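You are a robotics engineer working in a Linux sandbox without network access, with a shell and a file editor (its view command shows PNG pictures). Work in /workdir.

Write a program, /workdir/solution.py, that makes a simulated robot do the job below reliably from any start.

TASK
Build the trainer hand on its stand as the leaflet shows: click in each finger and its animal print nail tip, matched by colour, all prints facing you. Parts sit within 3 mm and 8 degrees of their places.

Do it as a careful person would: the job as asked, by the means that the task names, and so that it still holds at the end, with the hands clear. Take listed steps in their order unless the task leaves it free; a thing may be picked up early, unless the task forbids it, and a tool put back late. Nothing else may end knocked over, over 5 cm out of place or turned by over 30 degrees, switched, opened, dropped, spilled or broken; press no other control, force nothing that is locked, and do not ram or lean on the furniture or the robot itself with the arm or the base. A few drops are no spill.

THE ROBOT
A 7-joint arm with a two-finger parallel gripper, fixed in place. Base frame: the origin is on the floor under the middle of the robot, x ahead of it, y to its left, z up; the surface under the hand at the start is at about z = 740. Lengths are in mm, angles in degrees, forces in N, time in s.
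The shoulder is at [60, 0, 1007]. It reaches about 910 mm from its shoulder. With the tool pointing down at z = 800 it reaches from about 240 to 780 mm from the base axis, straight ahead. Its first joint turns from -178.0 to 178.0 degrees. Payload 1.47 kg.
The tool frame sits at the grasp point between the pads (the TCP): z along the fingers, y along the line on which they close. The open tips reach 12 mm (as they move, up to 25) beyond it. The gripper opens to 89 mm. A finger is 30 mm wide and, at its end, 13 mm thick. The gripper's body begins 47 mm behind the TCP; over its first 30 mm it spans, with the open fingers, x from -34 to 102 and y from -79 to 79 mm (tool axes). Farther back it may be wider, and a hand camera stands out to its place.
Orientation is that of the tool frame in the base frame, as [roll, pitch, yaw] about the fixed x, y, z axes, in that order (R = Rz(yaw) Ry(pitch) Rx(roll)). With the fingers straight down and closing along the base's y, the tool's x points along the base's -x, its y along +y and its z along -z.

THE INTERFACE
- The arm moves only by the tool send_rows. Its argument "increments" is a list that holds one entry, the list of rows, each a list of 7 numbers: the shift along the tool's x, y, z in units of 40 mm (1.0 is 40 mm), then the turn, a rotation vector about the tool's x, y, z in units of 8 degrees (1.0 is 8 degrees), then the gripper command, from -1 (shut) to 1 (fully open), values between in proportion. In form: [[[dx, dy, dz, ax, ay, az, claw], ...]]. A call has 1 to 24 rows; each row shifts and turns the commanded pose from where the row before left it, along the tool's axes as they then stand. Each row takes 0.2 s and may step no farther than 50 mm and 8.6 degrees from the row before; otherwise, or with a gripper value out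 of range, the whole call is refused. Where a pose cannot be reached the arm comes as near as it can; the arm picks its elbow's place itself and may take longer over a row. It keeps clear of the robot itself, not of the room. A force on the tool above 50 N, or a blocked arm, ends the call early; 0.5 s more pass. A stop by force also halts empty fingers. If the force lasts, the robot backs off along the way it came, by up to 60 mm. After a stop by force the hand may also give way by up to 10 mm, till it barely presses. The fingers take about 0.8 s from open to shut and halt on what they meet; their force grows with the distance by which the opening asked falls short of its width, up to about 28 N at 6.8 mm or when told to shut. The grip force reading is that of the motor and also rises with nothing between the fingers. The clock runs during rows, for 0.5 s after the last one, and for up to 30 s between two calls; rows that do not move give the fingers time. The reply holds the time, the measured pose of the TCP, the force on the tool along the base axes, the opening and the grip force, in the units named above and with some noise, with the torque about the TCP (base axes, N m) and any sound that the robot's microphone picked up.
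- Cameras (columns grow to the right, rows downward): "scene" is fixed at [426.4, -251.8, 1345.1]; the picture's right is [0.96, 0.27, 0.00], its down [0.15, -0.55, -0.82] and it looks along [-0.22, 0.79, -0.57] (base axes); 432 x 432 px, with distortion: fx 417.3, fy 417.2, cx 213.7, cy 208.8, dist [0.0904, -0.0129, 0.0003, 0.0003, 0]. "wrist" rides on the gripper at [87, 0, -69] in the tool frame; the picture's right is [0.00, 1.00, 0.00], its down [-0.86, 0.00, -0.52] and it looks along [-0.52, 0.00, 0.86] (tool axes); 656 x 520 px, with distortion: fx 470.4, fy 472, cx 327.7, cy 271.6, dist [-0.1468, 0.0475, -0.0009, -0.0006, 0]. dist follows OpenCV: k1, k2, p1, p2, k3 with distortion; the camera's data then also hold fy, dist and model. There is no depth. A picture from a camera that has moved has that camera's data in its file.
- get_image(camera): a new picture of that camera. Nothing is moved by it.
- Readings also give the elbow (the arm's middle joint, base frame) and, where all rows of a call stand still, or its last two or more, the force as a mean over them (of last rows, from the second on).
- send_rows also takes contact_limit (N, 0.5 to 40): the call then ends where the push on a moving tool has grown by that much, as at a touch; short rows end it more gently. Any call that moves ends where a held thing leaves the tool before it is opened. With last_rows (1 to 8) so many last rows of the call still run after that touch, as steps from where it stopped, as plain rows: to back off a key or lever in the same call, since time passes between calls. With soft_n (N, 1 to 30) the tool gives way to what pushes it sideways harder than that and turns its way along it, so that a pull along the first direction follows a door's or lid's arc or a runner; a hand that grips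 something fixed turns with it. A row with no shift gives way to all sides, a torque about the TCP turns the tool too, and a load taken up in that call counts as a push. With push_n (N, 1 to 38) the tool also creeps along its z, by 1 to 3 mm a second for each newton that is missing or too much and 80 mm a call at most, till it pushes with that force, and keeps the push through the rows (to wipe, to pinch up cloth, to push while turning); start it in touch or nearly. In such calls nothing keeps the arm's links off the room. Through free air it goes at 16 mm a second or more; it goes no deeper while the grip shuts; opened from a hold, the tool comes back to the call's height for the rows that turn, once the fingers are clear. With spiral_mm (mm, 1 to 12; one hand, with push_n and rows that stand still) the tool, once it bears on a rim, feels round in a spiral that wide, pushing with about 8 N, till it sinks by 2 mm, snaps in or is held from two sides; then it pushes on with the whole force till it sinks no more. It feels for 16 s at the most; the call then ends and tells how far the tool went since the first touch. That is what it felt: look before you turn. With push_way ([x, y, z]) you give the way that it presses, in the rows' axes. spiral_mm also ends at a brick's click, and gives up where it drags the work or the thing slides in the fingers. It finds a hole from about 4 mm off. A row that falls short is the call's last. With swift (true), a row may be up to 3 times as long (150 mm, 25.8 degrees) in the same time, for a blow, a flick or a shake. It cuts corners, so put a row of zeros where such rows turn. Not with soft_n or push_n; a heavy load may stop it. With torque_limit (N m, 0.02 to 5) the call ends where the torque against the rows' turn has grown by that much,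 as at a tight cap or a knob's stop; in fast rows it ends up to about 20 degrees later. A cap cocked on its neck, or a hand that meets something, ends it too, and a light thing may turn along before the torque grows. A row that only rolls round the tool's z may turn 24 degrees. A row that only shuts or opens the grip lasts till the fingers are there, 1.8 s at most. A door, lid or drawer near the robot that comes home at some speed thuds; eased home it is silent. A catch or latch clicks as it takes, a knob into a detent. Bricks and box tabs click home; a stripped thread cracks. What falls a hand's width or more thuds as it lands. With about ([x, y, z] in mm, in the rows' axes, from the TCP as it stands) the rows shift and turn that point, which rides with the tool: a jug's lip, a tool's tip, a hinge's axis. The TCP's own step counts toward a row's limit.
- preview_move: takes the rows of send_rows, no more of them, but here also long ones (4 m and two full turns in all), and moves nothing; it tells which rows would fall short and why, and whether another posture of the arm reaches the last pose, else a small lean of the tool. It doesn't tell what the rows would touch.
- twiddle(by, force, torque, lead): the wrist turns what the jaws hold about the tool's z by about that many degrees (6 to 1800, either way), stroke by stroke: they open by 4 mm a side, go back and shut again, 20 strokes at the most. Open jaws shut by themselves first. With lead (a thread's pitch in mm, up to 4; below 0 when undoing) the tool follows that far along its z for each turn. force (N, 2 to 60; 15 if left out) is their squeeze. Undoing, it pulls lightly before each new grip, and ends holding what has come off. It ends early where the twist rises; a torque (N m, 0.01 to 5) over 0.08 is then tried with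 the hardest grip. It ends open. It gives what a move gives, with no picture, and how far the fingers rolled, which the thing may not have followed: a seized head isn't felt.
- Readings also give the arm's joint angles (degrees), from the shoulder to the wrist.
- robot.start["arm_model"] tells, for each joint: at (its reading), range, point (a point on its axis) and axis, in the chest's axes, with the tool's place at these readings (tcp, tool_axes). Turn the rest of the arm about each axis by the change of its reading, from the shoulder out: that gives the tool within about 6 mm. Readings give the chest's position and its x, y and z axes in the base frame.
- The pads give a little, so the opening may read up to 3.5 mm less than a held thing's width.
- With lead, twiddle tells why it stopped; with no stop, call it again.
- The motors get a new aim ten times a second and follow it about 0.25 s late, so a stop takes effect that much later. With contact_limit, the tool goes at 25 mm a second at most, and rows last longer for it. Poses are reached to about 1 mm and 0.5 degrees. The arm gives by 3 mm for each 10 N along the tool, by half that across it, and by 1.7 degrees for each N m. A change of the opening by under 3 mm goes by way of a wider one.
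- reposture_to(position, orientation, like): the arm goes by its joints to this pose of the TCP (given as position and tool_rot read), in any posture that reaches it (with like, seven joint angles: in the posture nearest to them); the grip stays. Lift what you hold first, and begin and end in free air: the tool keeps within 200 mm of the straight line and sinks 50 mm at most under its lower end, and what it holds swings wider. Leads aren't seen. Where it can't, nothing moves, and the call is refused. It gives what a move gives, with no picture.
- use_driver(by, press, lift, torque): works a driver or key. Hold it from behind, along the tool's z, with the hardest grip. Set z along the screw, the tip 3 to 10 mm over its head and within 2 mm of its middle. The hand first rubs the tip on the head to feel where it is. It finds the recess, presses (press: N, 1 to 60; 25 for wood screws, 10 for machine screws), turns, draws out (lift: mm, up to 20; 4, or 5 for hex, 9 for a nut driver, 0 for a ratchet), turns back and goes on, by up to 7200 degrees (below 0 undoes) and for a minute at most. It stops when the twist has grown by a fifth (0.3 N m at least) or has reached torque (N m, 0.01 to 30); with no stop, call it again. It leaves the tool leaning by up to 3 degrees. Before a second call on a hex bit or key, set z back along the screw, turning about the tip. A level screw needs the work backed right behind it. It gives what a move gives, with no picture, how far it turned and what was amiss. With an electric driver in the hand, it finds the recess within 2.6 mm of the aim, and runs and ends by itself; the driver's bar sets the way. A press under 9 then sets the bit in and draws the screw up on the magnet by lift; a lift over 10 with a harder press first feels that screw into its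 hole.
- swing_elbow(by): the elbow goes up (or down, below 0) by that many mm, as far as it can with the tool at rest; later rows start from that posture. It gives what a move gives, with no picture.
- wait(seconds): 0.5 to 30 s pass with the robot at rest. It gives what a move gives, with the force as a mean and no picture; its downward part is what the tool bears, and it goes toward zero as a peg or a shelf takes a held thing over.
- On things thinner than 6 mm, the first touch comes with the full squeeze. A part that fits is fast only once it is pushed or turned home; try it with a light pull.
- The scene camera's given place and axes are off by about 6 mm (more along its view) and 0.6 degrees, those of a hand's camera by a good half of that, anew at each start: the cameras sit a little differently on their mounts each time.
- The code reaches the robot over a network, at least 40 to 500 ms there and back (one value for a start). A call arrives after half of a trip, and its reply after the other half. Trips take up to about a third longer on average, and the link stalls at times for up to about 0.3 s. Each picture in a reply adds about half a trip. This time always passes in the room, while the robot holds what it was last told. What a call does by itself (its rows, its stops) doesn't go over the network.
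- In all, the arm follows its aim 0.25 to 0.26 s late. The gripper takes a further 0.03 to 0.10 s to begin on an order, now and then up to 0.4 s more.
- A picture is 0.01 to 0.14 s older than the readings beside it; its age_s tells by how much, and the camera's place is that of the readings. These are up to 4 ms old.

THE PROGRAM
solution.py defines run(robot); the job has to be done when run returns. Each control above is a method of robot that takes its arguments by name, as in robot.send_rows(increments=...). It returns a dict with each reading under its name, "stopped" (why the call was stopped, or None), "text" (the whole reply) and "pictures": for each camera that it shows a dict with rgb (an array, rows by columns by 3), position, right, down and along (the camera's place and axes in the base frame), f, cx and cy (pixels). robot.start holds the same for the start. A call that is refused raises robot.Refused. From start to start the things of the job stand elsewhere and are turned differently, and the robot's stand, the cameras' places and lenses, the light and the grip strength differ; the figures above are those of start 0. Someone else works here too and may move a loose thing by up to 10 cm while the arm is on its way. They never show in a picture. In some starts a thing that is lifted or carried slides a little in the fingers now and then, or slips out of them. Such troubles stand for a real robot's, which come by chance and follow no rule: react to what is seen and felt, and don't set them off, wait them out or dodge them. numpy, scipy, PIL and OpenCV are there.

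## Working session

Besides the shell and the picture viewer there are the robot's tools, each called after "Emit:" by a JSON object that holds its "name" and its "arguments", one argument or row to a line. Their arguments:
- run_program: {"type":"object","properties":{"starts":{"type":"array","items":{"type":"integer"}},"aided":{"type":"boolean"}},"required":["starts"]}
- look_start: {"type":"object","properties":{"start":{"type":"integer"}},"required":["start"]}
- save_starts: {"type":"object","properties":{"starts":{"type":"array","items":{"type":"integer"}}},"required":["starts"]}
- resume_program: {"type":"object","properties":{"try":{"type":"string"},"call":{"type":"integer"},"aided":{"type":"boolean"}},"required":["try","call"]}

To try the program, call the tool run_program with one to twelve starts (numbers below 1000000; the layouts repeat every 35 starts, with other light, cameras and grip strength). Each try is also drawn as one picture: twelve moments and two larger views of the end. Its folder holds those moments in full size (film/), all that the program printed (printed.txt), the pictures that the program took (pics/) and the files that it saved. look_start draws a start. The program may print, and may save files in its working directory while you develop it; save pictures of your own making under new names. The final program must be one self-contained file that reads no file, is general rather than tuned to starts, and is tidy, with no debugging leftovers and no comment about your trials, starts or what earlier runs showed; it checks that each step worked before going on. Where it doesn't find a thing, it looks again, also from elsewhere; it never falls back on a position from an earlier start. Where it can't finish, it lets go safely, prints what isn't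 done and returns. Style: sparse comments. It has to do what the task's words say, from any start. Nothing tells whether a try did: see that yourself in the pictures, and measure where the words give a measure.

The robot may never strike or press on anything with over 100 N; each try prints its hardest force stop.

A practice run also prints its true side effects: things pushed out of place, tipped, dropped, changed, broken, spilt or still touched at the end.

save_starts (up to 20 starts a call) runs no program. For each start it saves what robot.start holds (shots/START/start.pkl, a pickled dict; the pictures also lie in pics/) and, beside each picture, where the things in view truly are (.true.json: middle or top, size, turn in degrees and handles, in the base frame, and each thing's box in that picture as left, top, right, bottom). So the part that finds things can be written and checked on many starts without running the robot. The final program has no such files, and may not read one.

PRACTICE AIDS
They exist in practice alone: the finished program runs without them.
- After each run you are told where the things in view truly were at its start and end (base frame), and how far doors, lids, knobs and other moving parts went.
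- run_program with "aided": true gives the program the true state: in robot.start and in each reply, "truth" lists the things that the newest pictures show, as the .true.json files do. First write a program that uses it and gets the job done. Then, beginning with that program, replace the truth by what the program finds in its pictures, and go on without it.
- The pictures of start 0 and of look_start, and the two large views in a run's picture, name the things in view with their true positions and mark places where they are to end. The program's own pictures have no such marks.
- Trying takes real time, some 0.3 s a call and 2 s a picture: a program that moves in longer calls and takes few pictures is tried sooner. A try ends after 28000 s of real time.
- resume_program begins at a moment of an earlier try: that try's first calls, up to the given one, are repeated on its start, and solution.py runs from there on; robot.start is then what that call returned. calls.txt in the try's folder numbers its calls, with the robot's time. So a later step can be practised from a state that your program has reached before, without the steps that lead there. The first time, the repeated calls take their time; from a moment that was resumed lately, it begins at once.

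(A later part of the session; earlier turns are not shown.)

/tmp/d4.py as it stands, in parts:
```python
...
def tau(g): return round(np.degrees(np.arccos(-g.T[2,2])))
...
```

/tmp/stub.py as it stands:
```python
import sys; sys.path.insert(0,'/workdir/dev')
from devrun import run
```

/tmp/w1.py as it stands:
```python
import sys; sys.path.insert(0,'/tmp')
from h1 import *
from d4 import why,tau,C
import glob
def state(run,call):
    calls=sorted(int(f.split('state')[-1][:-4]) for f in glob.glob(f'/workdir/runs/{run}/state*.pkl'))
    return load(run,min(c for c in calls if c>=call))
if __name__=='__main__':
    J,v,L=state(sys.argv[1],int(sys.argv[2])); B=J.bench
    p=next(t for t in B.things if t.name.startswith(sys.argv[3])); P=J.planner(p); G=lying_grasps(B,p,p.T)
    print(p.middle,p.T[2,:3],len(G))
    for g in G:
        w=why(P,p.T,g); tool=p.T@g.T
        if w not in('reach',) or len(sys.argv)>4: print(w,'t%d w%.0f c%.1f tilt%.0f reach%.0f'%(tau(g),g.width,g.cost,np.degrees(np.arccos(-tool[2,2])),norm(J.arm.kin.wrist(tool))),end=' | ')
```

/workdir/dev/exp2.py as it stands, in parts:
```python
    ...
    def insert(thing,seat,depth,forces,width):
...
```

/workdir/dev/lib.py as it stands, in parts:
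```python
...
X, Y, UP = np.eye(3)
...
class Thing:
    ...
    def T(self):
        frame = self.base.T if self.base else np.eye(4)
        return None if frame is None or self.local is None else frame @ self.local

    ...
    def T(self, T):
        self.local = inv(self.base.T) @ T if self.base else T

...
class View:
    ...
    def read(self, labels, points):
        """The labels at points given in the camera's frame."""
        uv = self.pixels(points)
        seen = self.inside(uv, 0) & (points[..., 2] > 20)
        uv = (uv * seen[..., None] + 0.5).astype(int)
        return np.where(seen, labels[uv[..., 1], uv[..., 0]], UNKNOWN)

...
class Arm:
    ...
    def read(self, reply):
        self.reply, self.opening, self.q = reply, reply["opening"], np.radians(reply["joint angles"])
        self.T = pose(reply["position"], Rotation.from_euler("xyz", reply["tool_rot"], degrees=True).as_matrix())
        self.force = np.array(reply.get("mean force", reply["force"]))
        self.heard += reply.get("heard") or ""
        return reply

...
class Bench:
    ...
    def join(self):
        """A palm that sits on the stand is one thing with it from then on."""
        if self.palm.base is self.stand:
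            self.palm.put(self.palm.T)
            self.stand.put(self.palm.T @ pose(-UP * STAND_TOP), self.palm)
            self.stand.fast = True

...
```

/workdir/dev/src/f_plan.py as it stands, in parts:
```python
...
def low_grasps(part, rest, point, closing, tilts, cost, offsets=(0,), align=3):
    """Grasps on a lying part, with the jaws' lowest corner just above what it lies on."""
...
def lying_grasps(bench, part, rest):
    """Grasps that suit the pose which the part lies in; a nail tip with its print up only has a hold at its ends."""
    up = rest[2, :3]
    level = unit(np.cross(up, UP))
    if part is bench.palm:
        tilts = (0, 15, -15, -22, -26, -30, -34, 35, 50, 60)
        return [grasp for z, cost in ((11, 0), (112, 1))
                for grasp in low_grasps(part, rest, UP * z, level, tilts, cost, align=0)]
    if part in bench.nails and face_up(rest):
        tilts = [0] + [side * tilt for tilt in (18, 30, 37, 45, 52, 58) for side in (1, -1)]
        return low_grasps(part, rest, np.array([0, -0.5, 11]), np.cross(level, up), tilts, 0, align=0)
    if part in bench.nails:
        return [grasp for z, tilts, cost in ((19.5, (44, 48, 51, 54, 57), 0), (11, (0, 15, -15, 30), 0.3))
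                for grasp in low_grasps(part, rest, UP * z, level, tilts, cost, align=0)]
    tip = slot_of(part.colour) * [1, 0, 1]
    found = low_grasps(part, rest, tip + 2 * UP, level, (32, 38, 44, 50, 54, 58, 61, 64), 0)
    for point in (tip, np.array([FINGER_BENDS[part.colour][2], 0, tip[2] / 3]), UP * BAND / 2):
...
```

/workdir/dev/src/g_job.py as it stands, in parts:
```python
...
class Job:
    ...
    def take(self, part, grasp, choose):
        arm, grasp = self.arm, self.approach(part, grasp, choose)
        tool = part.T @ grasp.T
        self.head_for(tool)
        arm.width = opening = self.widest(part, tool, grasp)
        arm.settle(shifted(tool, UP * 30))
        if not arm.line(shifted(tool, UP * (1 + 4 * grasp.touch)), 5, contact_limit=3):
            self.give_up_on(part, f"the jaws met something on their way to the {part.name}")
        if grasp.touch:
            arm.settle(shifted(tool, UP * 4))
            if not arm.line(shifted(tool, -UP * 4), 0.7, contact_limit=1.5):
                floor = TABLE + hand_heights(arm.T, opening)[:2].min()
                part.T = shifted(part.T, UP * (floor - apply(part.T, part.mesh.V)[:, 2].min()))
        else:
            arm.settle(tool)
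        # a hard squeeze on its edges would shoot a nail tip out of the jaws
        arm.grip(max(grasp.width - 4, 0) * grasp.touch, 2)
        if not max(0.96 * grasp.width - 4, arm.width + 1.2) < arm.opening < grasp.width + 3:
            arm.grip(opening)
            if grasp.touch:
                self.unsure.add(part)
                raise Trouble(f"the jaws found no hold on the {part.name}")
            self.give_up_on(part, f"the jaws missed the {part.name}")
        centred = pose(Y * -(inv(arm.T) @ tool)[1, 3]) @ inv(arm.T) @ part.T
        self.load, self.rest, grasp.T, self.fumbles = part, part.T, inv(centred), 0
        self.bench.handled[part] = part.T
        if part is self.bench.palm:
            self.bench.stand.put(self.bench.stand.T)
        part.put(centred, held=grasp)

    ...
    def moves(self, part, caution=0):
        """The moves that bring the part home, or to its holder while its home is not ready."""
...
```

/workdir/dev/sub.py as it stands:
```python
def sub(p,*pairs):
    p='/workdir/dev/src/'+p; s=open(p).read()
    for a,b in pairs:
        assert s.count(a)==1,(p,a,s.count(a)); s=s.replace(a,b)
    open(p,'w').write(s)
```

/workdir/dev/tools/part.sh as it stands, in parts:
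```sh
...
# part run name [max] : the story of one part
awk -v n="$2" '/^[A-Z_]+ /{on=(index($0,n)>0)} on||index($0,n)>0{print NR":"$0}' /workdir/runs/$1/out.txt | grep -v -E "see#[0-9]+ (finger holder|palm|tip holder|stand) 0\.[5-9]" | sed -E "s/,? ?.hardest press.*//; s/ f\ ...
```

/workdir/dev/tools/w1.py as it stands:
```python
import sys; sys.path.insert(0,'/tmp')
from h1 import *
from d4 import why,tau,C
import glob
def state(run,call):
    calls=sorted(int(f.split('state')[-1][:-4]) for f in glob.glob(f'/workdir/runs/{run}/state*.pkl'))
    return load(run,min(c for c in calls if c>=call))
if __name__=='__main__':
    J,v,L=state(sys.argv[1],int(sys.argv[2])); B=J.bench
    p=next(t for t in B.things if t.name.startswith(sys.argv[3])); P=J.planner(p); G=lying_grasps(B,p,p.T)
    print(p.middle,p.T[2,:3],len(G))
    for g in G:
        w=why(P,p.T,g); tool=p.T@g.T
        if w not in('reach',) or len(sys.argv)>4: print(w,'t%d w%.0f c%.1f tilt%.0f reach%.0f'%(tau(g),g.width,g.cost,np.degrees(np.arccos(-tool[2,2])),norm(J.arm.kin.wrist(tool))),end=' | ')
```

Emit:
{"name": "run_program", "arguments": {
  "starts": [177,142,143,144,145,146,147,148],
  "aided": true
}}

```text
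start 177: the program ran to its end; ended at 889 s after 499 calls; force stops 0; side effects: none; picture: runs/034_start177/film.png
truly, at the start (base frame, mm): hand stand middle [279.0, 500.0, 761.0], turned -132.0 degrees; trainer palm middle [221.0, 689.0, 802.0], turned -83.0 degrees; trainer thumb middle [511.0, 513.0, 750.0], turned -124.0 degrees; leopard nail tip middle [483.0, 338.0, 771.0], turned -46.0 degrees; trainer index finger middle [352.0, 593.0, 750.0], turned -39.0 degrees; zebra nail tip middle [409.0, 414.0, 771.0], turned -46.0 degrees; trainer middle finger middle [363.0, 680.0, 789.0], turned -45.0 degrees; tiger nail tip middle [507.0, 312.0, 771.0], turned -46.0 degrees; trainer ring finger middle [457.0, 586.0, 786.0], turned -45.0 degrees; snake nail tip middle [458.0, 363.0, 771.0], turned -46.0 degrees; trainer little finger middle [480.0, 695.0, 749.0], turned 122.0 degrees; cheetah nail tip middle [434.0, 389.0, 771.0], turned -46.0 degrees
truly, at the end (base frame, mm): hand stand middle [279.0, 500.0, 761.0], turned -132.0 degrees; trainer palm middle [259.0, 743.0, 761.0], turned -57.0 degrees; trainer thumb middle [511.0, 513.0, 750.0], turned -124.0 degrees; leopard nail tip middle [483.0, 338.0, 771.0], turned -46.0 degrees; trainer index finger middle [352.0, 593.0, 750.0], turned -39.0 degrees; zebra nail tip middle [409.0, 414.0, 771.0], turned -46.0 degrees; trainer middle finger middle [366.0, 681.0, 789.0], turned -49.0 degrees; tiger nail tip middle [507.0, 312.0, 771.0], turned -46.0 degrees; trainer ring finger middle [458.0, 586.0, 786.0], turned -45.0 degrees; snake nail tip middle [458.0, 363.0, 771.0], turned -46.0 degrees; trainer little finger middle [480.0, 695.0, 749.0], turned 122.0 degrees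; cheetah nail tip middle [434.0, 389.0, 771.0], turned -46.0 degrees; finger holder middle [396.0, 649.0, 750.0], turned -45.0 degrees; tip holder middle [458.0, 363.0, 750.0], turned -46.0 degrees
Setback: the palm slipped out
Setback: the jaws missed the palm
Setback: the jaws missed the palm
Setback: the jaws missed the palm
Setback: the jaws missed the palm
Setback: the jaws missed the palm
Setback: the jaws missed the palm
Setback: the jaws missed the palm
Setback: the jaws missed the palm
Setback: the jaws missed the palm
Setback: the jaws missed the palm
Setback: the jaws missed the palm
Setback: the jaws missed the palm
Setback: the jaws missed the palm
Setback: the jaws missed the palm
Setback: the jaws missed the palm
Not fitted: palm, thumb, index finger, little finger, ring finger, middle finger, leopard nail tip, cheetah nail tip, zebra nail tip, snake nail tip, tiger nail tip

start 142: the program ran to its end; ended at 225 s after 94 calls; force stops 0; side effects: none; picture: runs/034_start142/film.png
truly, at the start (base frame, mm): hand stand middle [279.0, 500.0, 761.0], turned -132.0 degrees; trainer palm middle [221.0, 689.0, 802.0], turned -83.0 degrees; trainer thumb middle [511.0, 513.0, 750.0], turned -124.0 degrees; leopard nail tip middle [483.0, 338.0, 771.0], turned -46.0 degrees; trainer index finger middle [352.0, 593.0, 750.0], turned -39.0 degrees; zebra nail tip middle [409.0, 414.0, 771.0], turned -46.0 degrees; trainer middle finger middle [363.0, 680.0, 789.0], turned -45.0 degrees; tiger nail tip middle [507.0, 312.0, 771.0], turned -46.0 degrees; trainer ring finger middle [457.0, 586.0, 786.0], turned -45.0 degrees; snake nail tip middle [458.0, 363.0, 771.0], turned -46.0 degrees; trainer little finger middle [480.0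, 695.0, 749.0], turned 122.0 degrees; cheetah nail tip middle [434.0, 389.0, 771.0], turned -46.0 degrees; tip holder middle [458.0, 363.0, 750.0], turned -46.0 degrees; finger holder middle [395.0, 649.0, 750.0], turned -45.0 degrees
truly, at the end (base frame, mm): hand stand middle [279.0, 500.0, 761.0], turned 146.0 degrees; trainer palm middle [267.0, 508.0, 820.0], turned -36.0 degrees; trainer thumb middle [511.0, 513.0, 750.0], turned -124.0 degrees; leopard nail tip middle [483.0, 338.0, 771.0], turned -46.0 degrees; trainer index finger middle [352.0, 593.0, 750.0], turned -39.0 degrees; zebra nail tip middle [409.0, 414.0, 771.0], turned -46.0 degrees; trainer middle finger middle [366.0, 683.0, 789.0], turned -47.0 degrees; tiger nail tip middle [507.0, 312.0, 771.0], turned -46.0 degrees; trainer ring finger middle [457.0, 586.0, 786.0], turned -47.0 degrees; snake nail tip middle [458.0, 363.0, 771.0], turned -46.0 degrees; trainer little finger middle [480.0, 695.0, 749.0], turned 122.0 degrees; cheetah nail tip middle [434.0, 389.0, 771.0], turned -46.0 degrees; finger holder middle [396.0, 651.0, 750.0], turned -47.0 degrees; tip holder middle [458.0, 363.0, 750.0], turned -46.0 degrees
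Setback: the palm slipped out
Not fitted: thumb, index finger, little finger, ring finger, middle finger, leopard nail tip, cheetah nail tip, zebra nail tip, snake nail tip, tiger nail tip

start 143: the program ran to its end; ended at 195 s after 94 calls; force stops 0; side effects: none; picture: runs/034_start143/film.png
truly, at the start (base frame, mm): hand stand middle [332.0, 391.0, 761.0], turned -121.0 degrees; trainer palm middle [232.0, 564.0, 802.0], turned -54.0 degrees; trainer thumb middle [563.0, 357.0, 750.0], turned 66.0 degrees; leopard nail tip middle [467.0, 161.0, 771.0], turned -34.0 degrees; trainer index finger middle [533.0, 493.0, 750.0], turned -45.0 degrees; zebra nail tip middle [380.0, 220.0, 771.0], turned -34.0 degrees; trainer middle finger middle [363.0, 539.0, 789.0], turned -45.0 degrees; tiger nail tip middle [497.0, 141.0, 771.0], turned -34.0 degrees; trainer ring finger middle [457.0, 445.0, 786.0], turned -45.0 degrees; snake nail tip middle [438.0, 181.0, 771.0], turned -34.0 degrees; trainer little finger middle [452.0, 577.0, 749.0], turned -86.0 degrees; cheetah nail tip middle [409.0, 201.0, 771.0], turned -34.0 degrees; tip holder middle [439.0, 181.0, 750.0], turned -34.0 degrees; purple stacking jar middle [684.0, 62.0, 756.0], turned 135.0 degrees; finger holder middle [395.0, 508.0, 750.0], turned -45.0 degrees; tower lid middle [748.0, 140.0, 747.0], turned 135.0 degrees
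truly, at the end (base frame, mm): hand stand middle [333.0, 391.0, 761.0], turned -45.0 degrees; trainer palm middle [321.0, 401.0, 820.0], turned -43.0 degrees; trainer thumb middle [563.0, 357.0, 750.0], turned 66.0 degrees; leopard nail tip middle [467.0, 161.0, 771.0], turned -34.0 degrees; trainer index finger middle [533.0, 493.0, 750.0], turned -45.0 degrees; zebra nail tip middle [380.0, 220.0, 771.0], turned -34.0 degrees; trainer middle finger middle [363.0, 539.0, 789.0], turned -45.0 degrees; tiger nail tip middle [497.0, 141.0, 771.0], turned -34.0 degrees; trainer ring finger middle [457.0, 445.0, 786.0], turned -45.0 degrees; snake nail tip middle [438.0, 181.0, 771.0], turned -34.0 degrees; trainer little finger middle [452.0, 577.0, 749.0], turned -86.0 degrees; cheetah nail tip middle [409.0, 201.0, 771.0], turned -34.0 degrees; finger holder middle [395.0, 508.0, 750.0], turned -45.0 degrees; tip holder middle [439.0, 181.0, 750.0], turned -34.0 degrees; trainer hand leaflet middle [592.0, 693.0, 873.0], turned -38.0 degrees
Setback: the palm slipped out
Not fitted: thumb, index finger, little finger, ring finger, middle finger, leopard nail tip, cheetah nail tip, zebra nail tip, snake nail tip, tiger nail tip

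start 144: the program ran to its end; ended at 200 s after 88 calls; force stops 0; side effects: none; picture: runs/034_start144/film.png
truly, at the start (base frame, mm): hand stand middle [267.0, 500.0, 761.0], turned 68.0 degrees; trainer palm middle [154.0, 615.0, 802.0], turned 8.0 degrees; trainer thumb middle [306.0, 768.0, 750.0], turned 44.0 degrees; leopard nail tip middle [476.0, 331.0, 771.0], turned -56.0 degrees; trainer index finger middle [447.0, 622.0, 750.0], turned -152.0 degrees; zebra nail tip middle [417.0, 419.0, 771.0], turned -56.0 degrees; trainer middle finger middle [277.0, 677.0, 789.0], turned -42.0 degrees; tiger nail tip middle [496.0, 302.0, 771.0], turned -56.0 degrees; trainer ring finger middle [376.0, 587.0, 786.0], turned -42.0 degrees; snake nail tip middle [456.0, 361.0, 771.0], turned -56.0 degrees; trainer little finger middle [343.0, 703.0, 748.0], turned 7.0 degrees; cheetah nail tip middle [437.0, 390.0, 771.0], turned -56.0 degrees; purple stacking jar middle [614.0, 204.0, 756.0], turned 135.0 degrees; tip holder middle [457.0, 361.0, 750.0], turned -56.0 degrees; tower lid middle [677.0, 281.0, 747.0], turned 135.0 degrees; marble foot middle [727.0, 105.0, 751.0], turned -45.0 degrees
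truly, at the end (base frame, mm): hand stand middle [266.0, 501.0, 761.0], turned 140.0 degrees; trainer palm middle [255.0, 510.0, 820.0], turned -38.0 degrees; trainer thumb middle [306.0, 768.0, 750.0], turned 44.0 degrees; leopard nail tip middle [476.0, 331.0, 771.0], turned -56.0 degrees; trainer index finger middle [447.0, 622.0, 750.0], turned -152.0 degrees; zebra nail tip middle [417.0, 419.0, 771.0], turned -56.0 degrees; trainer middle finger middle [277.0, 677.0, 789.0], turned -42.0 degrees; tiger nail tip middle [496.0, 302.0, 771.0], turned -56.0 degrees; trainer ring finger middle [376.0, 587.0, 786.0], turned -42.0 degrees; snake nail tip middle [456.0, 361.0, 771.0], turned -56.0 degrees; trainer little finger middle [343.0, 703.0, 748.0], turned 7.0 degrees; cheetah nail tip middle [437.0, 390.0, 771.0], turned -56.0 degrees; finger holder middle [310.0, 647.0, 750.0], turned -42.0 degrees; tip holder middle [457.0, 361.0, 750.0], turned -56.0 degrees; trainer hand leaflet middle [573.0, 711.0, 873.0], turned -45.0 degrees
Setback: the palm slipped out
Not fitted: thumb, index finger, little finger, ring finger, middle finger, leopard nail tip, cheetah nail tip, zebra nail tip, snake nail tip, tiger nail tip

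start 145: the program ran to its end; ended at 224 s after 82 calls; force stops 0; side effects: none; picture: runs/034_start145/film.png
truly, at the start (base frame, mm): hand stand middle [331.0, 274.0, 761.0], turned -47.0 degrees; trainer palm middle [291.0, 417.0, 802.0], turned 35.0 degrees; trainer thumb middle [201.0, 352.0, 750.0], turned 84.0 degrees; leopard nail tip middle [474.0, 123.0, 771.0], turned -47.0 degrees; trainer index finger middle [394.0, 535.0, 785.0], turned -57.0 degrees; zebra nail tip middle [402.0, 200.0, 771.0], turned -47.0 degrees; trainer middle finger middle [346.0, 607.0, 789.0], turned -57.0 degrees; tiger nail tip middle [498.0, 97.0, 771.0], turned -47.0 degrees; trainer ring finger middle [419.0, 496.0, 786.0], turned -57.0 degrees; snake nail tip middle [450.0, 148.0, 771.0], turned -47.0 degrees; trainer little finger middle [411.0, 572.0, 749.0], turned 17.0 degrees; cheetah nail tip middle [426.0, 174.0, 771.0], turned -47.0 degrees; tip holder middle [450.0, 149.0, 750.0], turned -47.0 degrees; finger holder middle [371.0, 570.0, 750.0], turned -57.0 degrees; trainer hand leaflet middle [664.0, 616.0, 873.0], turned -45.0 degrees
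truly, at the end (base frame, mm): hand stand middle [331.0, 274.0, 761.0], turned -47.0 degrees; trainer palm middle [320.0, 284.0, 820.0], turned -45.0 degrees; trainer thumb middle [165.0, 335.0, 746.0], turned 33.0 degrees; trainer index finger middle [394.0, 535.0, 785.0], turned -57.0 degrees; trainer middle finger middle [346.0, 607.0, 789.0], turned -57.0 degrees; trainer ring finger middle [419.0, 496.0, 786.0], turned -57.0 degrees; snake nail tip middle [450.0, 148.0, 771.0], turned -47.0 degrees; trainer little finger middle [411.0, 572.0, 749.0], turned 17.0 degrees; cheetah nail tip middle [426.0, 174.0, 771.0], turned -47.0 degrees; tip holder middle [450.0, 149.0, 750.0], turned -47.0 degrees; finger holder middle [371.0, 570.0, 750.0], turned -57.0 degrees; purple stacking jar middle [684.0, 62.0, 756.0], turned 135.0 degrees; trainer hand leaflet middle [664.0, 616.0, 873.0], turned -45.0 degrees
Setback: the palm slipped out
Not fitted: thumb, index finger, little finger, ring finger, middle finger, leopard nail tip, cheetah nail tip, zebra nail tip, snake nail tip, tiger nail tip

start 146: the program ran to its end; ended at 969 s after 512 calls; force stops 0; side effects: none; picture: runs/034_start146/film.png
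truly, at the start (base frame, mm): hand stand middle [249.0, 513.0, 761.0], turned 126.0 degrees; trainer palm middle [131.0, 650.0, 802.0], turned 116.0 degrees; trainer thumb middle [319.0, 575.0, 753.0], turned 103.0 degrees; leopard nail tip middle [407.0, 290.0, 771.0], turned -67.0 degrees; trainer index finger middle [390.0, 660.0, 750.0], turned -153.0 degrees; zebra nail tip middle [366.0, 387.0, 771.0], turned -67.0 degrees; trainer middle finger middle [292.0, 680.0, 789.0], turned -45.0 degrees; tiger nail tip middle [421.0, 258.0, 771.0], turned -67.0 degrees; trainer ring finger middle [387.0, 586.0, 786.0], turned -45.0 degrees; snake nail tip middle [393.0, 323.0, 771.0], turned -67.0 degrees; trainer little finger middle [327.0, 646.0, 778.0], turned -45.0 degrees; cheetah nail tip middle [379.0, 355.0, 771.0], turned -67.0 degrees
truly, at the end (base frame, mm): hand stand middle [249.0, 513.0, 761.0], turned 126.0 degrees; trainer palm middle [216.0, 709.0, 766.0], turned 149.0 degrees; trainer thumb middle [319.0, 575.0, 753.0], turned 103.0 degrees; leopard nail tip middle [407.0, 290.0, 771.0], turned -67.0 degrees; trainer index finger middle [390.0, 660.0, 750.0], turned -153.0 degrees; zebra nail tip middle [366.0, 387.0, 771.0], turned -67.0 degrees; trainer middle finger middle [307.0, 689.0, 789.0], turned -54.0 degrees; tiger nail tip middle [421.0, 258.0, 771.0], turned -67.0 degrees; trainer ring finger middle [385.0, 581.0, 786.0], turned -54.0 degrees; snake nail tip middle [393.0, 323.0, 771.0], turned -67.0 degrees; trainer little finger middle [335.0, 649.0, 778.0], turned -56.0 degrees; cheetah nail tip middle [379.0, 355.0, 771.0], turned -67.0 degrees; finger holder middle [334.0, 653.0, 750.0], turned -54.0 degrees; tip holder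 middle [393.0, 323.0, 750.0], turned -67.0 degrees; trainer hand leaflet middle [492.0, 816.0, 873.0], turned -55.0 degrees
Setback: the palm slipped out
Setback: the jaws missed the palm
Setback: the jaws missed the palm
Setback: the jaws missed the palm
Setback: the jaws missed the palm
Setback: the jaws missed the palm
Setback: the jaws missed the palm
Setback: the jaws missed the palm
Setback: the jaws missed the palm
Setback: the jaws missed the palm
Setback: the jaws missed the palm
Setback: the jaws missed the palm
Setback: the jaws missed the palm
Setback: the jaws missed the palm
Setback: the jaws missed the palm
REFUSED reposture_to it found no way there; nothing moved
Setback: the jaws missed the palm
Not fitted: palm, thumb, index finger, little finger, ring finger, middle finger, leopard nail tip, cheetah nail tip, zebra nail tip, snake nail tip, tiger nail tip

start 147: the program ran to its end; ended at 203 s after 91 calls; force stops 0; side effects: none; picture: runs/034_start147/film.png
truly, at the start (base frame, mm): hand stand middle [358.0, 376.0, 761.0], turned 24.0 degrees; trainer palm middle [143.0, 541.0, 802.0], turned 91.0 degrees; trainer thumb middle [262.0, 571.0, 750.0], turned -169.0 degrees; leopard nail tip middle [529.0, 202.0, 771.0], turned -14.0 degrees; trainer index finger middle [522.0, 467.0, 750.0], turned -139.0 degrees; zebra nail tip middle [427.0, 228.0, 771.0], turned -14.0 degrees; trainer middle finger middle [363.0, 539.0, 789.0], turned -45.0 degrees; tiger nail tip middle [563.0, 193.0, 771.0], turned -14.0 degrees; trainer ring finger middle [457.0, 445.0, 786.0], turned -45.0 degrees; snake nail tip middle [495.0, 210.0, 771.0], turned -14.0 degrees; trainer little finger middle [378.0, 650.0, 749.0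], turned 135.0 degrees; cheetah nail tip middle [461.0, 219.0, 771.0], turned -14.0 degrees; finger holder middle [395.0, 508.0, 750.0], turned -45.0 degrees
truly, at the end (base frame, mm): hand stand middle [357.0, 377.0, 761.0], turned -41.0 degrees; trainer palm middle [347.0, 386.0, 820.0], turned -43.0 degrees; trainer thumb middle [305.0, 538.0, 749.0], turned -143.0 degrees; leopard nail tip middle [529.0, 202.0, 771.0], turned -14.0 degrees; trainer index finger middle [522.0, 467.0, 750.0], turned -139.0 degrees; zebra nail tip middle [427.0, 228.0, 771.0], turned -14.0 degrees; trainer middle finger middle [364.0, 539.0, 789.0], turned -45.0 degrees; tiger nail tip middle [563.0, 193.0, 771.0], turned -14.0 degrees; trainer ring finger middle [457.0, 445.0, 786.0], turned -45.0 degrees; snake nail tip middle [495.0, 210.0, 771.0], turned -14.0 degrees; trainer little finger middle [378.0, 650.0, 749.0], turned 135.0 degrees; cheetah nail tip middle [461.0, 219.0, 771.0], turned -14.0 degrees; finger holder middle [395.0, 508.0, 750.0], turned -45.0 degrees; tip holder middle [495.0, 211.0, 750.0], turned -14.0 degrees; trainer hand leaflet middle [686.0, 588.0, 873.0], turned -46.0 degrees
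Setback: the palm slipped out
Not fitted: thumb, index finger, little finger, ring finger, middle finger, leopard nail tip, cheetah nail tip, zebra nail tip, snake nail tip, tiger nail tip

start 148: the program ran to its end; ended at 934 s after 496 calls; force stops 0; side effects: none; picture: runs/034_start148/film.png
truly, at the start (base frame, mm): hand stand middle [295.0, 373.0, 761.0], turned -46.0 degrees; trainer palm middle [229.0, 489.0, 802.0], turned 46.0 degrees; trainer thumb middle [145.0, 376.0, 750.0], turned 156.0 degrees; leopard nail tip middle [518.0, 302.0, 771.0], turned -62.0 degrees; trainer index finger middle [344.0, 466.0, 750.0], turned 61.0 degrees; zebra nail tip middle [468.0, 395.0, 771.0], turned -62.0 degrees; trainer middle finger middle [328.0, 574.0, 789.0], turned -45.0 degrees; tiger nail tip middle [535.0, 271.0, 771.0], turned -62.0 degrees; trainer ring finger middle [422.0, 480.0, 786.0], turned -45.0 degrees; snake nail tip middle [501.0, 333.0, 771.0], turned -62.0 degrees; trainer little finger middle [444.0, 559.0, 749.0], turned -87.0 degrees; cheetah nail tip middle [484.0, 364.0, 771.0], turned -62.0 degrees; finger holder middle [359.0, 543.0, 750.0], turned -45.0 degrees; tip holder middle [501.0, 333.0, 750.0], turned -62.0 degrees
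truly, at the end (base frame, mm): hand stand middle [295.0, 373.0, 761.0], turned -46.0 degrees; trainer palm middle [295.0, 447.0, 767.0], turned 92.0 degrees; trainer thumb middle [145.0, 376.0, 750.0], turned 156.0 degrees; leopard nail tip middle [518.0, 302.0, 771.0], turned -62.0 degrees; trainer index finger middle [431.0, 352.0, 751.0], turned 40.0 degrees; zebra nail tip middle [468.0, 395.0, 771.0], turned -62.0 degrees; trainer middle finger middle [328.0, 575.0, 789.0], turned -45.0 degrees; tiger nail tip middle [535.0, 271.0, 771.0], turned -62.0 degrees; trainer ring finger middle [423.0, 481.0, 786.0], turned -45.0 degrees; snake nail tip middle [501.0, 333.0, 771.0], turned -62.0 degrees; trainer little finger middle [444.0, 559.0, 749.0], turned -87.0 degrees; cheetah nail tip middle [485.0, 364.0, 771.0], turned -62.0 degrees; finger holder middle [360.0, 544.0, 750.0], turned -45.0 degrees; tip holder middle [502.0, 333.0, 750.0], turned -62.0 degrees
Setback: the palm slipped out
Setback: the jaws missed the palm
Setback: the jaws missed the palm
Setback: the jaws missed the palm
Setback: the jaws missed the palm
Setback: the jaws missed the palm
Setback: the jaws missed the palm
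Setback: the jaws missed the palm
Setback: the jaws missed the palm
Setback: the jaws missed the palm
Setback: the jaws missed the palm
Setback: the jaws missed the palm
Setback: the jaws missed the palm
Setback: the jaws missed the palm
Setback: the jaws missed the palm
Not fitted: palm, thumb, index finger, little finger, ring finger, middle finger, leopard nail tip, cheetah nail tip, zebra nail tip, snake nail tip, tiger nail tip
```

```bash
cd /workdir; cp /tmp/solution_032.py solution.py; for r in 177 146 148; do echo == $r; grep -E "plan palm|MISS|locate palm|see#[0-9]+ palm" runs/034_start$r/out.txt | sed -E 's/ +/ /g; s/[0-9.]+s$//' | awk '{k=$0; if(k!=p)print; p=k}' | cut -c1-140 | sed -n 5,24p; done; grep -h "visible points" runs/034*/out.txt | tr -s ' ' | tr '\n' ' '; grep -n "def palm_mesh" -A32 dev/src/b_models.py
```

```text
== 177
 locate palm ('[269 721 761]', -57, '[0.29 -0.95 0.14]', None) TRUE@48 [268 719 765] y-56 t83
 locate palm ('[268 719 764]', -56, '[0.28 -0.95 0.12]', None) TRUE@55 [268 719 765] y-56 t83
 see#4 palm 0.75 d[-0.0 0.0 0.1] r[0.0 0.0 0.1] 
 plan palm ['table t82 w62 c0.0', 'stand t47 w85 c1.0'] 
 see#5 palm 0.67 d[0.1 -0.2 -0.0] r[0.6 -0.1 1.0] 
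 plan palm ['table t82 w62 c0.0', 'stand t47 w86 c1.0'] 
 MISS opening (53.8, array([ 0.18, -0.02, 0.1 ]), None)
 locate palm ('[267 721 765]', -56, '[0.27 -0.96 0.12]', None) TRUE@77 [268 720 764] y-56 t83
 locate palm ('[267 720 764]', -56, '[0.27 -0.96 0.12]', None) TRUE@84 [268 720 764] y-56 t83
 see#6 palm 0.73 d[-0.0 0.0 -0.1] r[0.0 -0.0 -0.1] 
 plan palm ['table t82 w62 c0.0', 'stand t47 w86 c1.0'] 
 see#7 palm 0.76 d[0.2 0.7 0.6] r[-0.0 -0.2 -0.7] 
 plan palm ['table t83 w62 c0.0', 'stand t48 w85 c1.0'] 
 MISS opening (53.6, array([ 0.1 , -0.05, 0.15]), None)
 locate palm ('[266 723 764]', -56, '[0.26 -0.96 0.12]', None) TRUE@111 [267 722 764] y-56 t83
 locate palm ('[267 722 764]', -56, '[0.27 -0.96 0.12]', None) TRUE@119 [267 722 764] y-56 t83
 see#8 palm 0.73 d[0.0 -0.0 -0.0] r[-0.0 0.0 -0.0] 
 plan palm ['table t105 w62 c0.0', 'stand t68 w86 c1.0'] 
 see#9 palm 0.66 d[0.0 -0.3 0.4] r[0.8 -0.1 -0.1] 
 plan palm ['table t104 w62 c0.0', 'stand t67 w86 c1.0'] 
== 146
 locate palm ('[200 705 764]', 137, '[-0.28 0.96 0.01]', None) TRUE@44 [200 702 765] y137 t90
 locate palm ('[200 703 764]', 137, '[-0.28 0.96 -0.01]', None) TRUE@52 [200 702 765] y137 t90
 see#4 palm 0.76 d[-0.0 -0.0 0.0] r[-0.0 0.0 0.0] 
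 plan palm ['table t90 w62 c0.0', 'stand t30 w86 c1.0'] 
 see#5 palm 0.69 d[-0.3 -0.3 1.2] r[-1.1 -0.0 -0.7] 
 plan palm ['table t89 w62 c0.0', 'stand t29 w86 c1.0'] 
 MISS opening (53.6, array([-0.02, 0.17, 0.13]), None)
 locate palm ('[200 704 766]', 138, '[-0.28 0.96 0.00]', None) TRUE@75 [201 702 765] y138 t90
 locate palm ('[200 703 765]', 138, '[-0.29 0.96 0.01]', None) TRUE@82 [201 702 765] y138 t90
 see#6 palm 0.67 d[0.1 -0.2 -0.7] r[0.1 -0.1 0.9] 
 plan palm ['table t89 w62 c0.0', 'stand t29 w86 c1.0'] 
 see#7 palm 0.79 d[0.4 0.2 0.8] r[0.5 0.0 -0.7] 
 plan palm ['table t90 w62 c0.0', 'stand t30 w86 c1.0'] 
 MISS opening (53.1, array([-0.29, -0.03, 0.28]), None)
 locate palm ('[201 704 765]', 138, '[-0.30 0.95 -0.00]', None) TRUE@110 [201 702 765] y138 t90
 locate palm ('[201 704 765]', 138, '[-0.29 0.96 0.00]', None) TRUE@118 [201 702 765] y138 t90
 see#8 palm 0.78 d[-0.0 -0.0 -0.1] r[0.0 0.0 0.1] 
 plan palm ['table t111 w62 c0.0', 'stand t29 w86 c1.0'] 
 see#9 palm 0.60 d[0.3 -0.2 -0.0] r[-0.3 -0.3 -0.3] 
 plan palm ['table t111 w62 c0.0', 'stand t29 w85 c1.0'] 
== 148
 locate palm ('[318 469 767]', 84, '[-0.03 0.99 0.16]', None) TRUE@41 [318 468 769] y84 t82
 locate palm ('[317 468 769]', 84, '[-0.07 0.99 0.13]', None) TRUE@49 [318 468 769] y84 t82
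 see#4 palm 0.70 d[0.0 0.0 0.1] r[0.1 0.0 -0.1] 
 plan palm [] 
 locate palm ('[279 465 761]', 79, '[-0.22 0.97 -0.04]', None) TRUE@69 [279 465 762] y79 t93
 see#4 palm 0.72 d[-0.1 0.1 1.2] r[1.6 0.2 0.2] 
 plan palm ['table t71 w67 c0.0', 'stand t58 w86 c1.0'] 
 see#5 palm 0.82 d[-0.1 0.1 -0.4] r[-0.9 0.0 -0.1] 
 plan palm ['table t70 w67 c0.0', 'stand t57 w86 c1.0'] 
 MISS opening (54.5, array([-0.32, -0.33, 1.28]), None)
 locate palm ('[280 463 763]', 80, '[-0.22 0.97 -0.03]', None) TRUE@90 [280 463 763] y80 t92
 locate palm ('[280 463 763]', 80, '[-0.23 0.97 -0.04]', None) TRUE@97 [280 463 763] y80 t92
 see#6 palm 0.75 d[-0.0 -0.0 -0.0] r[-0.0 -0.0 0.0] 
 plan palm ['table t92 w62 c0.0', 'stand t57 w86 c1.0'] 
 see#7 palm 0.63 d[-0.1 0.3 -0.1] r[-0.5 -0.2 0.1] 
 plan palm ['table t91 w62 c0.0', 'stand t56 w86 c1.0'] 
 MISS opening (54.3, array([-0.15, -0.24, 1.03]), None)
 locate palm ('[280 463 763]', 80, '[-0.21 0.98 -0.03]', None) TRUE@118 [280 463 763] y80 t92
 locate palm ('[280 463 763]', 81, '[-0.23 0.97 -0.04]', None) TRUE@126 [280 463 763] y80 t92
 see#8 palm 0.65 d[-0.0 0.1 -0.1] r[-0.0 -0.0 -0.1] 
 visible points 0  visible points 0  visible points 122  visible points 0  visible points 0 136:def palm_mesh():
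137-    body = [(0, 0, 0, 0)] + PALM_BODY + [(PALM_BODY[-1][0], 0, 0, 0)]
138-    mesh = Mesh().loft([oval(x, 0, z, a, b, power=0.77) for z, x, a, b in body], SKIN)
139-    slant = turn(Y, -52.7)
140-    mesh.loft([circle(0, 0, r) @ slant.T + [x, 0, z] for x, z, r in ((-28, 41.2, 16.5), (-62, 67.1, 12))], SKIN, True)
141-    for colour, ((x, _, z), r) in enumerate(zip(SOCKETS, SOCKET_RADII)):
142-        low = z - 21 if colour == YELLOW else 92
143-        rings = [circle(x, low, 0), circle(x, low, r), circle(x, z - 6.2, r), circle(x, z, r),
144-                 oblong(x, 0, z, 6.05, 4.75), oblong(x, 0, z - 1, 5.1, 3.8), oblong(x, 0, z - 2, 5.1, 3.8),
145-                 oblong(x, 0, z - 13, 5.1, 3.8), oblong(x, 0, z - 13, 0, 0)]
146-        mesh.loft(rings, [SKIN, SKIN, colour, SKIN, SKIN, HOLE, HOLE, HOLE], [False] * 6 + [True] * 2)
147-    return mesh.done()
148-
149-
150-def slot_of(colour):
151-    return np.array([FINGER_BENDS[colour][-1], SLOT_Y, FINGER_LENGTHS[colour] - LEDGE])
152-
153-
154-def finger_mesh(colour):
155-    slot, top = slot_of(colour), FINGER_LENGTHS[colour] - DOME
156-    knots = np.linspace(BAND, top, 9)
157-    rings = [oblong(0, 0, z, a, b) for z, a, b in
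158-             ((-FINGER_PEG, 0, 0), (-FINGER_PEG, 3.35, 2.25), (1.4 - FINGER_PEG, 4.5, 3.4), (0, 4.5, 3.4))]
159-    rings += [circle(0, z, BAND_RADII[colour]) for z in (0, BAND)]
160-    below = [(z, 1) for z in np.r_[knots[knots < slot[2] - 1], slot[2]]]
161-    above = [(z, 1) for z in (slot[2], (slot[2] + top) / 2)]
162-    above += [(top + DOME * np.sin(a), np.cos(a)) for a in np.linspace(0, np.pi / 2, 7)]
163-    for k, (z, scale) in enumerate(below + above):
164-        r = scale * np.interp(z, knots, FINGER_RADII[colour])
165-        rings.append(oval(np.interp(z, knots, FINGER_BENDS[colour]), 0, z, r, 0.98 * r))
166-        if k >= len(below):
167-            rings[-1][:, 1] = np.maximum(rings[-1][:, 1], NAIL_BED)
168-    materials = [GREY, GREY, GREY, SKIN, colour, colour] + [SKIN] * (len(rings) - 7)
```

```bash
cd /workdir/dev; /tmp/py - <<'E'
from sub import sub
sub('f_plan.py',('''        return [grasp for z, cost in ((11, 0), (112, 1))
                for grasp in low_grasps(part, rest, UP * z, level, tilts, cost, align=0)]
''','''        found = [grasp for z, cost in ((11, 0), (7, 0.3), (112, 1))
                 for grasp in low_grasps(part, rest, UP * z, level, tilts, cost, align=0)]
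        for grasp in found:
            grasp.cost += 2 * (58 < grasp.width < 80)  # a pad would meet the root of the thumb
        return found
'''))
sub('g_job.py',('''        if not max(0.96 * grasp.width - 4, arm.width + 1.2) < arm.opening < grasp.width + 3:
''','''        least = (0.8 if part is self.bench.palm else 0.96) * grasp.width - 4
        if not max(least, arm.width + 1.2) < arm.opening < grasp.width + 3:
'''))
E
./build.sh; cat > /tmp/r8.py <<'E'
import sys; sys.path.insert(0,'/tmp')
from w1 import *
for run,c in (('034_start177',56),('034_start146',53),('034_start148',70),('034_start142',50),('034_start143',50)):
    J,v,L=state(run,c); B=J.bench; p=B.palm
    if p.held: continue
    G=lying_grasps(B,p,p.T); print(run,' '.join('t%d/w%.0f/%.1f'%(tau(g),g.width,g.cost) for g in G[::1] if g.width<80 and g.T[0,1]>0))
    print('   ',[(b and b.name,tau(g),round(g.width),g.cost) for g,b,T in J.moves(p)])
E
/tmp/py /tmp/r8.py; for r in 142 143 144 145 147; do grep -E "plan palm|o[58][0-9]\.[0-9] \{\}$" ../runs/034_start$r/out.txt | sed -E 's/ +/ /g; s/[0-9.]+s$//; s/f\[.*\] m\[.*\]//' | awk '{k=$0; if(k!=p)print; p=k}' | grep -v contact | cut -c1-90 | sed -n 2,7p | tr '\n' ';'; echo; done
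```

```text
 plan palm ['stand t61 w61 c0.0'] ; {} dz-0.0 160s p[214.0, 652.9, 774.1]  o56.0 {};
 plan palm ['stand t73 w62 c0.0'] ; plan palm ['stand t69 w62 c0.0'] ; {} dz-0.1 138s p[209.2, 511.7, 773.8]  o55.9 {};

 plan palm ['stand t72 w62 c0.0'] ; plan palm ['stand t66 w62 c0.0'] ; {} dz0.1 185s p[291.3, 416.4, 772.5]  o55.4 {};
 plan palm ['stand t62 w61 c0.0'] ; plan palm ['stand t65 w62 c0.0'] ; {} dz0.2 148s p[172.4, 550.1, 774.2]  o56.5 {};Traceback (most recent call last):
  File "/tmp/r8.py", line 6, in <module>
    G=lying_grasps(B,p,p.T); print(run,' '.join('t%d/w%.0f/%.1f'%(tau(g),g.width,g.cost) for g in G[::1] if g.width<80 and g.T[0,1]>0))
  File "/workdir/dev/lib.py", line 1301, in lying_grasps
    up = rest[2, :3]
         ~~~~^^^^^^^
TypeError: 'NoneType' object is not subscriptable
```

```bash
cd /workdir/dev; cat > /tmp/r8.py <<'E'
import sys; sys.path.insert(0,'/tmp')
from w1 import *
import re
for k,run in enumerate(('034_start177','034_start146','034_start148','034_start142','034_start143','034_start145','034_start147')):
    c=int(re.findall(r'TAKE palm @\d+s call (\d+)',open(f'/workdir/runs/{run}/out.txt').read())[1])
    J,v,L=state(run,c); B=J.bench; p=B.palm
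    G=lying_grasps(B,p,p.T)
    if k in(0,1): print(run,' '.join('t%d/w%.0f/%.1f'%(tau(g),g.width,g.cost) for g in G[::1] if g.width<80 and g.T[0,1]>0))
    print('   ',[(b and b.name,tau(g),round(g.width),g.cost) for g,b,T in J.moves(p)])
E
/tmp/py /tmp/r8.py; grep -A12 "^PLACE palm stand" ../runs/034_start142/out.txt | tail -14 | cut -c1-120;  grep -h "palm.*held" ../runs/034*/out.txt | cut -c1-90
```

```text
034_start177 t83/w62/2.0 t98/w62/2.0 t68/w62/2.0 t61/w62/2.0 t57/w62/2.0 t53/w62/2.0 t49/w61/2.0 t118/w62/2.0 t133/w61/2.0 t143/w62/2.0 t83/w60/2.3 t98/w60/2.3 t68/w60/2.3 t61/w61/2.3 t57/w60/2.3 t53/w60/2.3 t49/w60/2.3 t118/w61/2.3 t133/w60/2.3 t143/w60/2.3
    [(None, 83, 62, np.float64(2.0)), ('stand', 48, 85, np.float64(1.0))]
034_start146 t91/w62/2.0 t76/w67/2.0 t106/w62/2.0 t113/w62/2.0 t117/w62/2.0 t121/w63/2.0 t125/w67/2.0 t56/w70/2.0 t41/w77/2.0 t31/w75/2.0 t91/w60/2.3 t76/w60/2.3 t106/w60/2.3 t113/w60/2.3 t117/w61/2.3 t121/w61/2.3 t125/w61/2.3 t56/w66/2.3 t41/w67/2.3 t31/w71/2.3
    [(None, 91, 62, np.float64(2.0)), ('stand', 31, 86, np.float64(1.0))]
    [(None, 72, 67, np.float64(2.0)), ('stand', 59, 86, np.float64(1.0))]
    [('stand', 61, 61, np.float64(2.0))]
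    [('stand', 73, 62, np.float64(2.0))]
    [('stand', 73, 62, np.float64(2.0))]
    [('stand', 62, 61, np.float64(2.0))]
PLACE palm stand @161s call 58
   visible points 0
   see#6 palm 0.79 d[-0.3 -0.4 -0.1] r[-0.5 0.9 0.4] held
      {'contact_limit': 3} dz-0.0 172s p[290.1, 491.1, 799.1] f[-0.8  0.9 -0.7] m[0.03, -0.04, 0.02] o56.0 {}
      {'contact_limit': 3} dz6.8 180s p[289.8, 491.4, 788.9] f[-0.1 -0.1 -1.8] m[-0.03, -0.05, 0.01] o56.0 {'stopped': '
      {'contact_limit': 8} dz4.0 183s p[289.0, 489.7, 786.2] f[-1.9 -0.1 -1. ] m[0.05, -0.03, 0.03] o56.0 {'stopped': 's
   see#7 palm 0.68 d[-0.1 -1.2 1.6] r[-0.2 0.1 2.4] 
FACE_FRONT  @188s call 74
TAKE palm @188s call 74
   see#8 palm 0.71 d[0.4 -0.6 -0.6] r[0.2 -0.2 -0.1] 
      {'contact_limit': 3} dz-0.1 208s p[280.1, 498.3, 876.3] f[-0.4 -0.2  0.5] m[0.0, -0.05, -0.01] o43.7 {}
      {} dz0.2 210s p[280.1, 498.2, 875.6] f[-0.3  0.3  0.4] m[0.04, 0.03, 0.01] o24.9 {}
   see#9 palm 0.70 d[-0.6 0.6 -0.3] r[-0.1 -0.3 1.1] 
   see#6 palm 0.79 d[-0.3 -0.4 -0.1] r[-0.5 0.9 0.4] held
   see#6 palm 0.85 d[-0.1 1.2 -0.2] r[-0.0 0.3 -0.6] held
   see#7 palm 0.65 d[0.5 0.0 -0.5] r[0.1 -0.0 0.0] held
   see#6 palm 0.79 d[0.6 0.6 0.2] r[0.1 0.4 0.0] held
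   see#6 palm 0.79 d[1.9 1.1 4.2] r[5.2 0.3 0.9] held
   see#7 palm 0.85 d[1.7 1.2 4.5] r[5.1 0.1 1.3] held
```

```bash
cd /workdir/dev; grep -n "PALM_BODY =" -A4 src/b_models.py; /tmp/py - <<'E'
from sub import sub
sub('f_plan.py',('''        found = [grasp for z, cost in ((11, 0), (7, 0.3), (112, 1))
                 for grasp in low_grasps(part, rest, UP * z, level, tilts, cost, align=0)]
        for grasp in found:
            grasp.cost += 2 * (58 < grasp.width < 80)  # a pad would meet the root of the thumb
        return found
''','''        return [grasp for z, cost in ((11, 0), (112, 1))
                for grasp in low_grasps(part, rest, UP * z, level, tilts, cost, align=0)]
'''))
E
./build.sh; echo "dict(P=1,N=0.7)" > stress.txt; cp /tmp/stub.py ../solution.py
```

```text
11:PALM_BODY = [(0, 0, 29.5, 21.5), (10, -0.5, 27.8, 20.5), (20, -1.5, 29.1, 19.8), (30, -3, 30.9, 19.3),
12-             (40, -2.2, 35.2, 18.7), (55, -0.7, 40.3, 17.7), (70, 0, 43.4, 16), (85, 0, 44.9, 13.9),
13-             (104, 0, 44.6, 9.1)]
14-
15-FINGER_PEG, BAND, DOME, LEDGE, NAIL_BED, SLOT_Y = 13.0, 6.1, 9.2, 17.6, -2.7, -4.2
```

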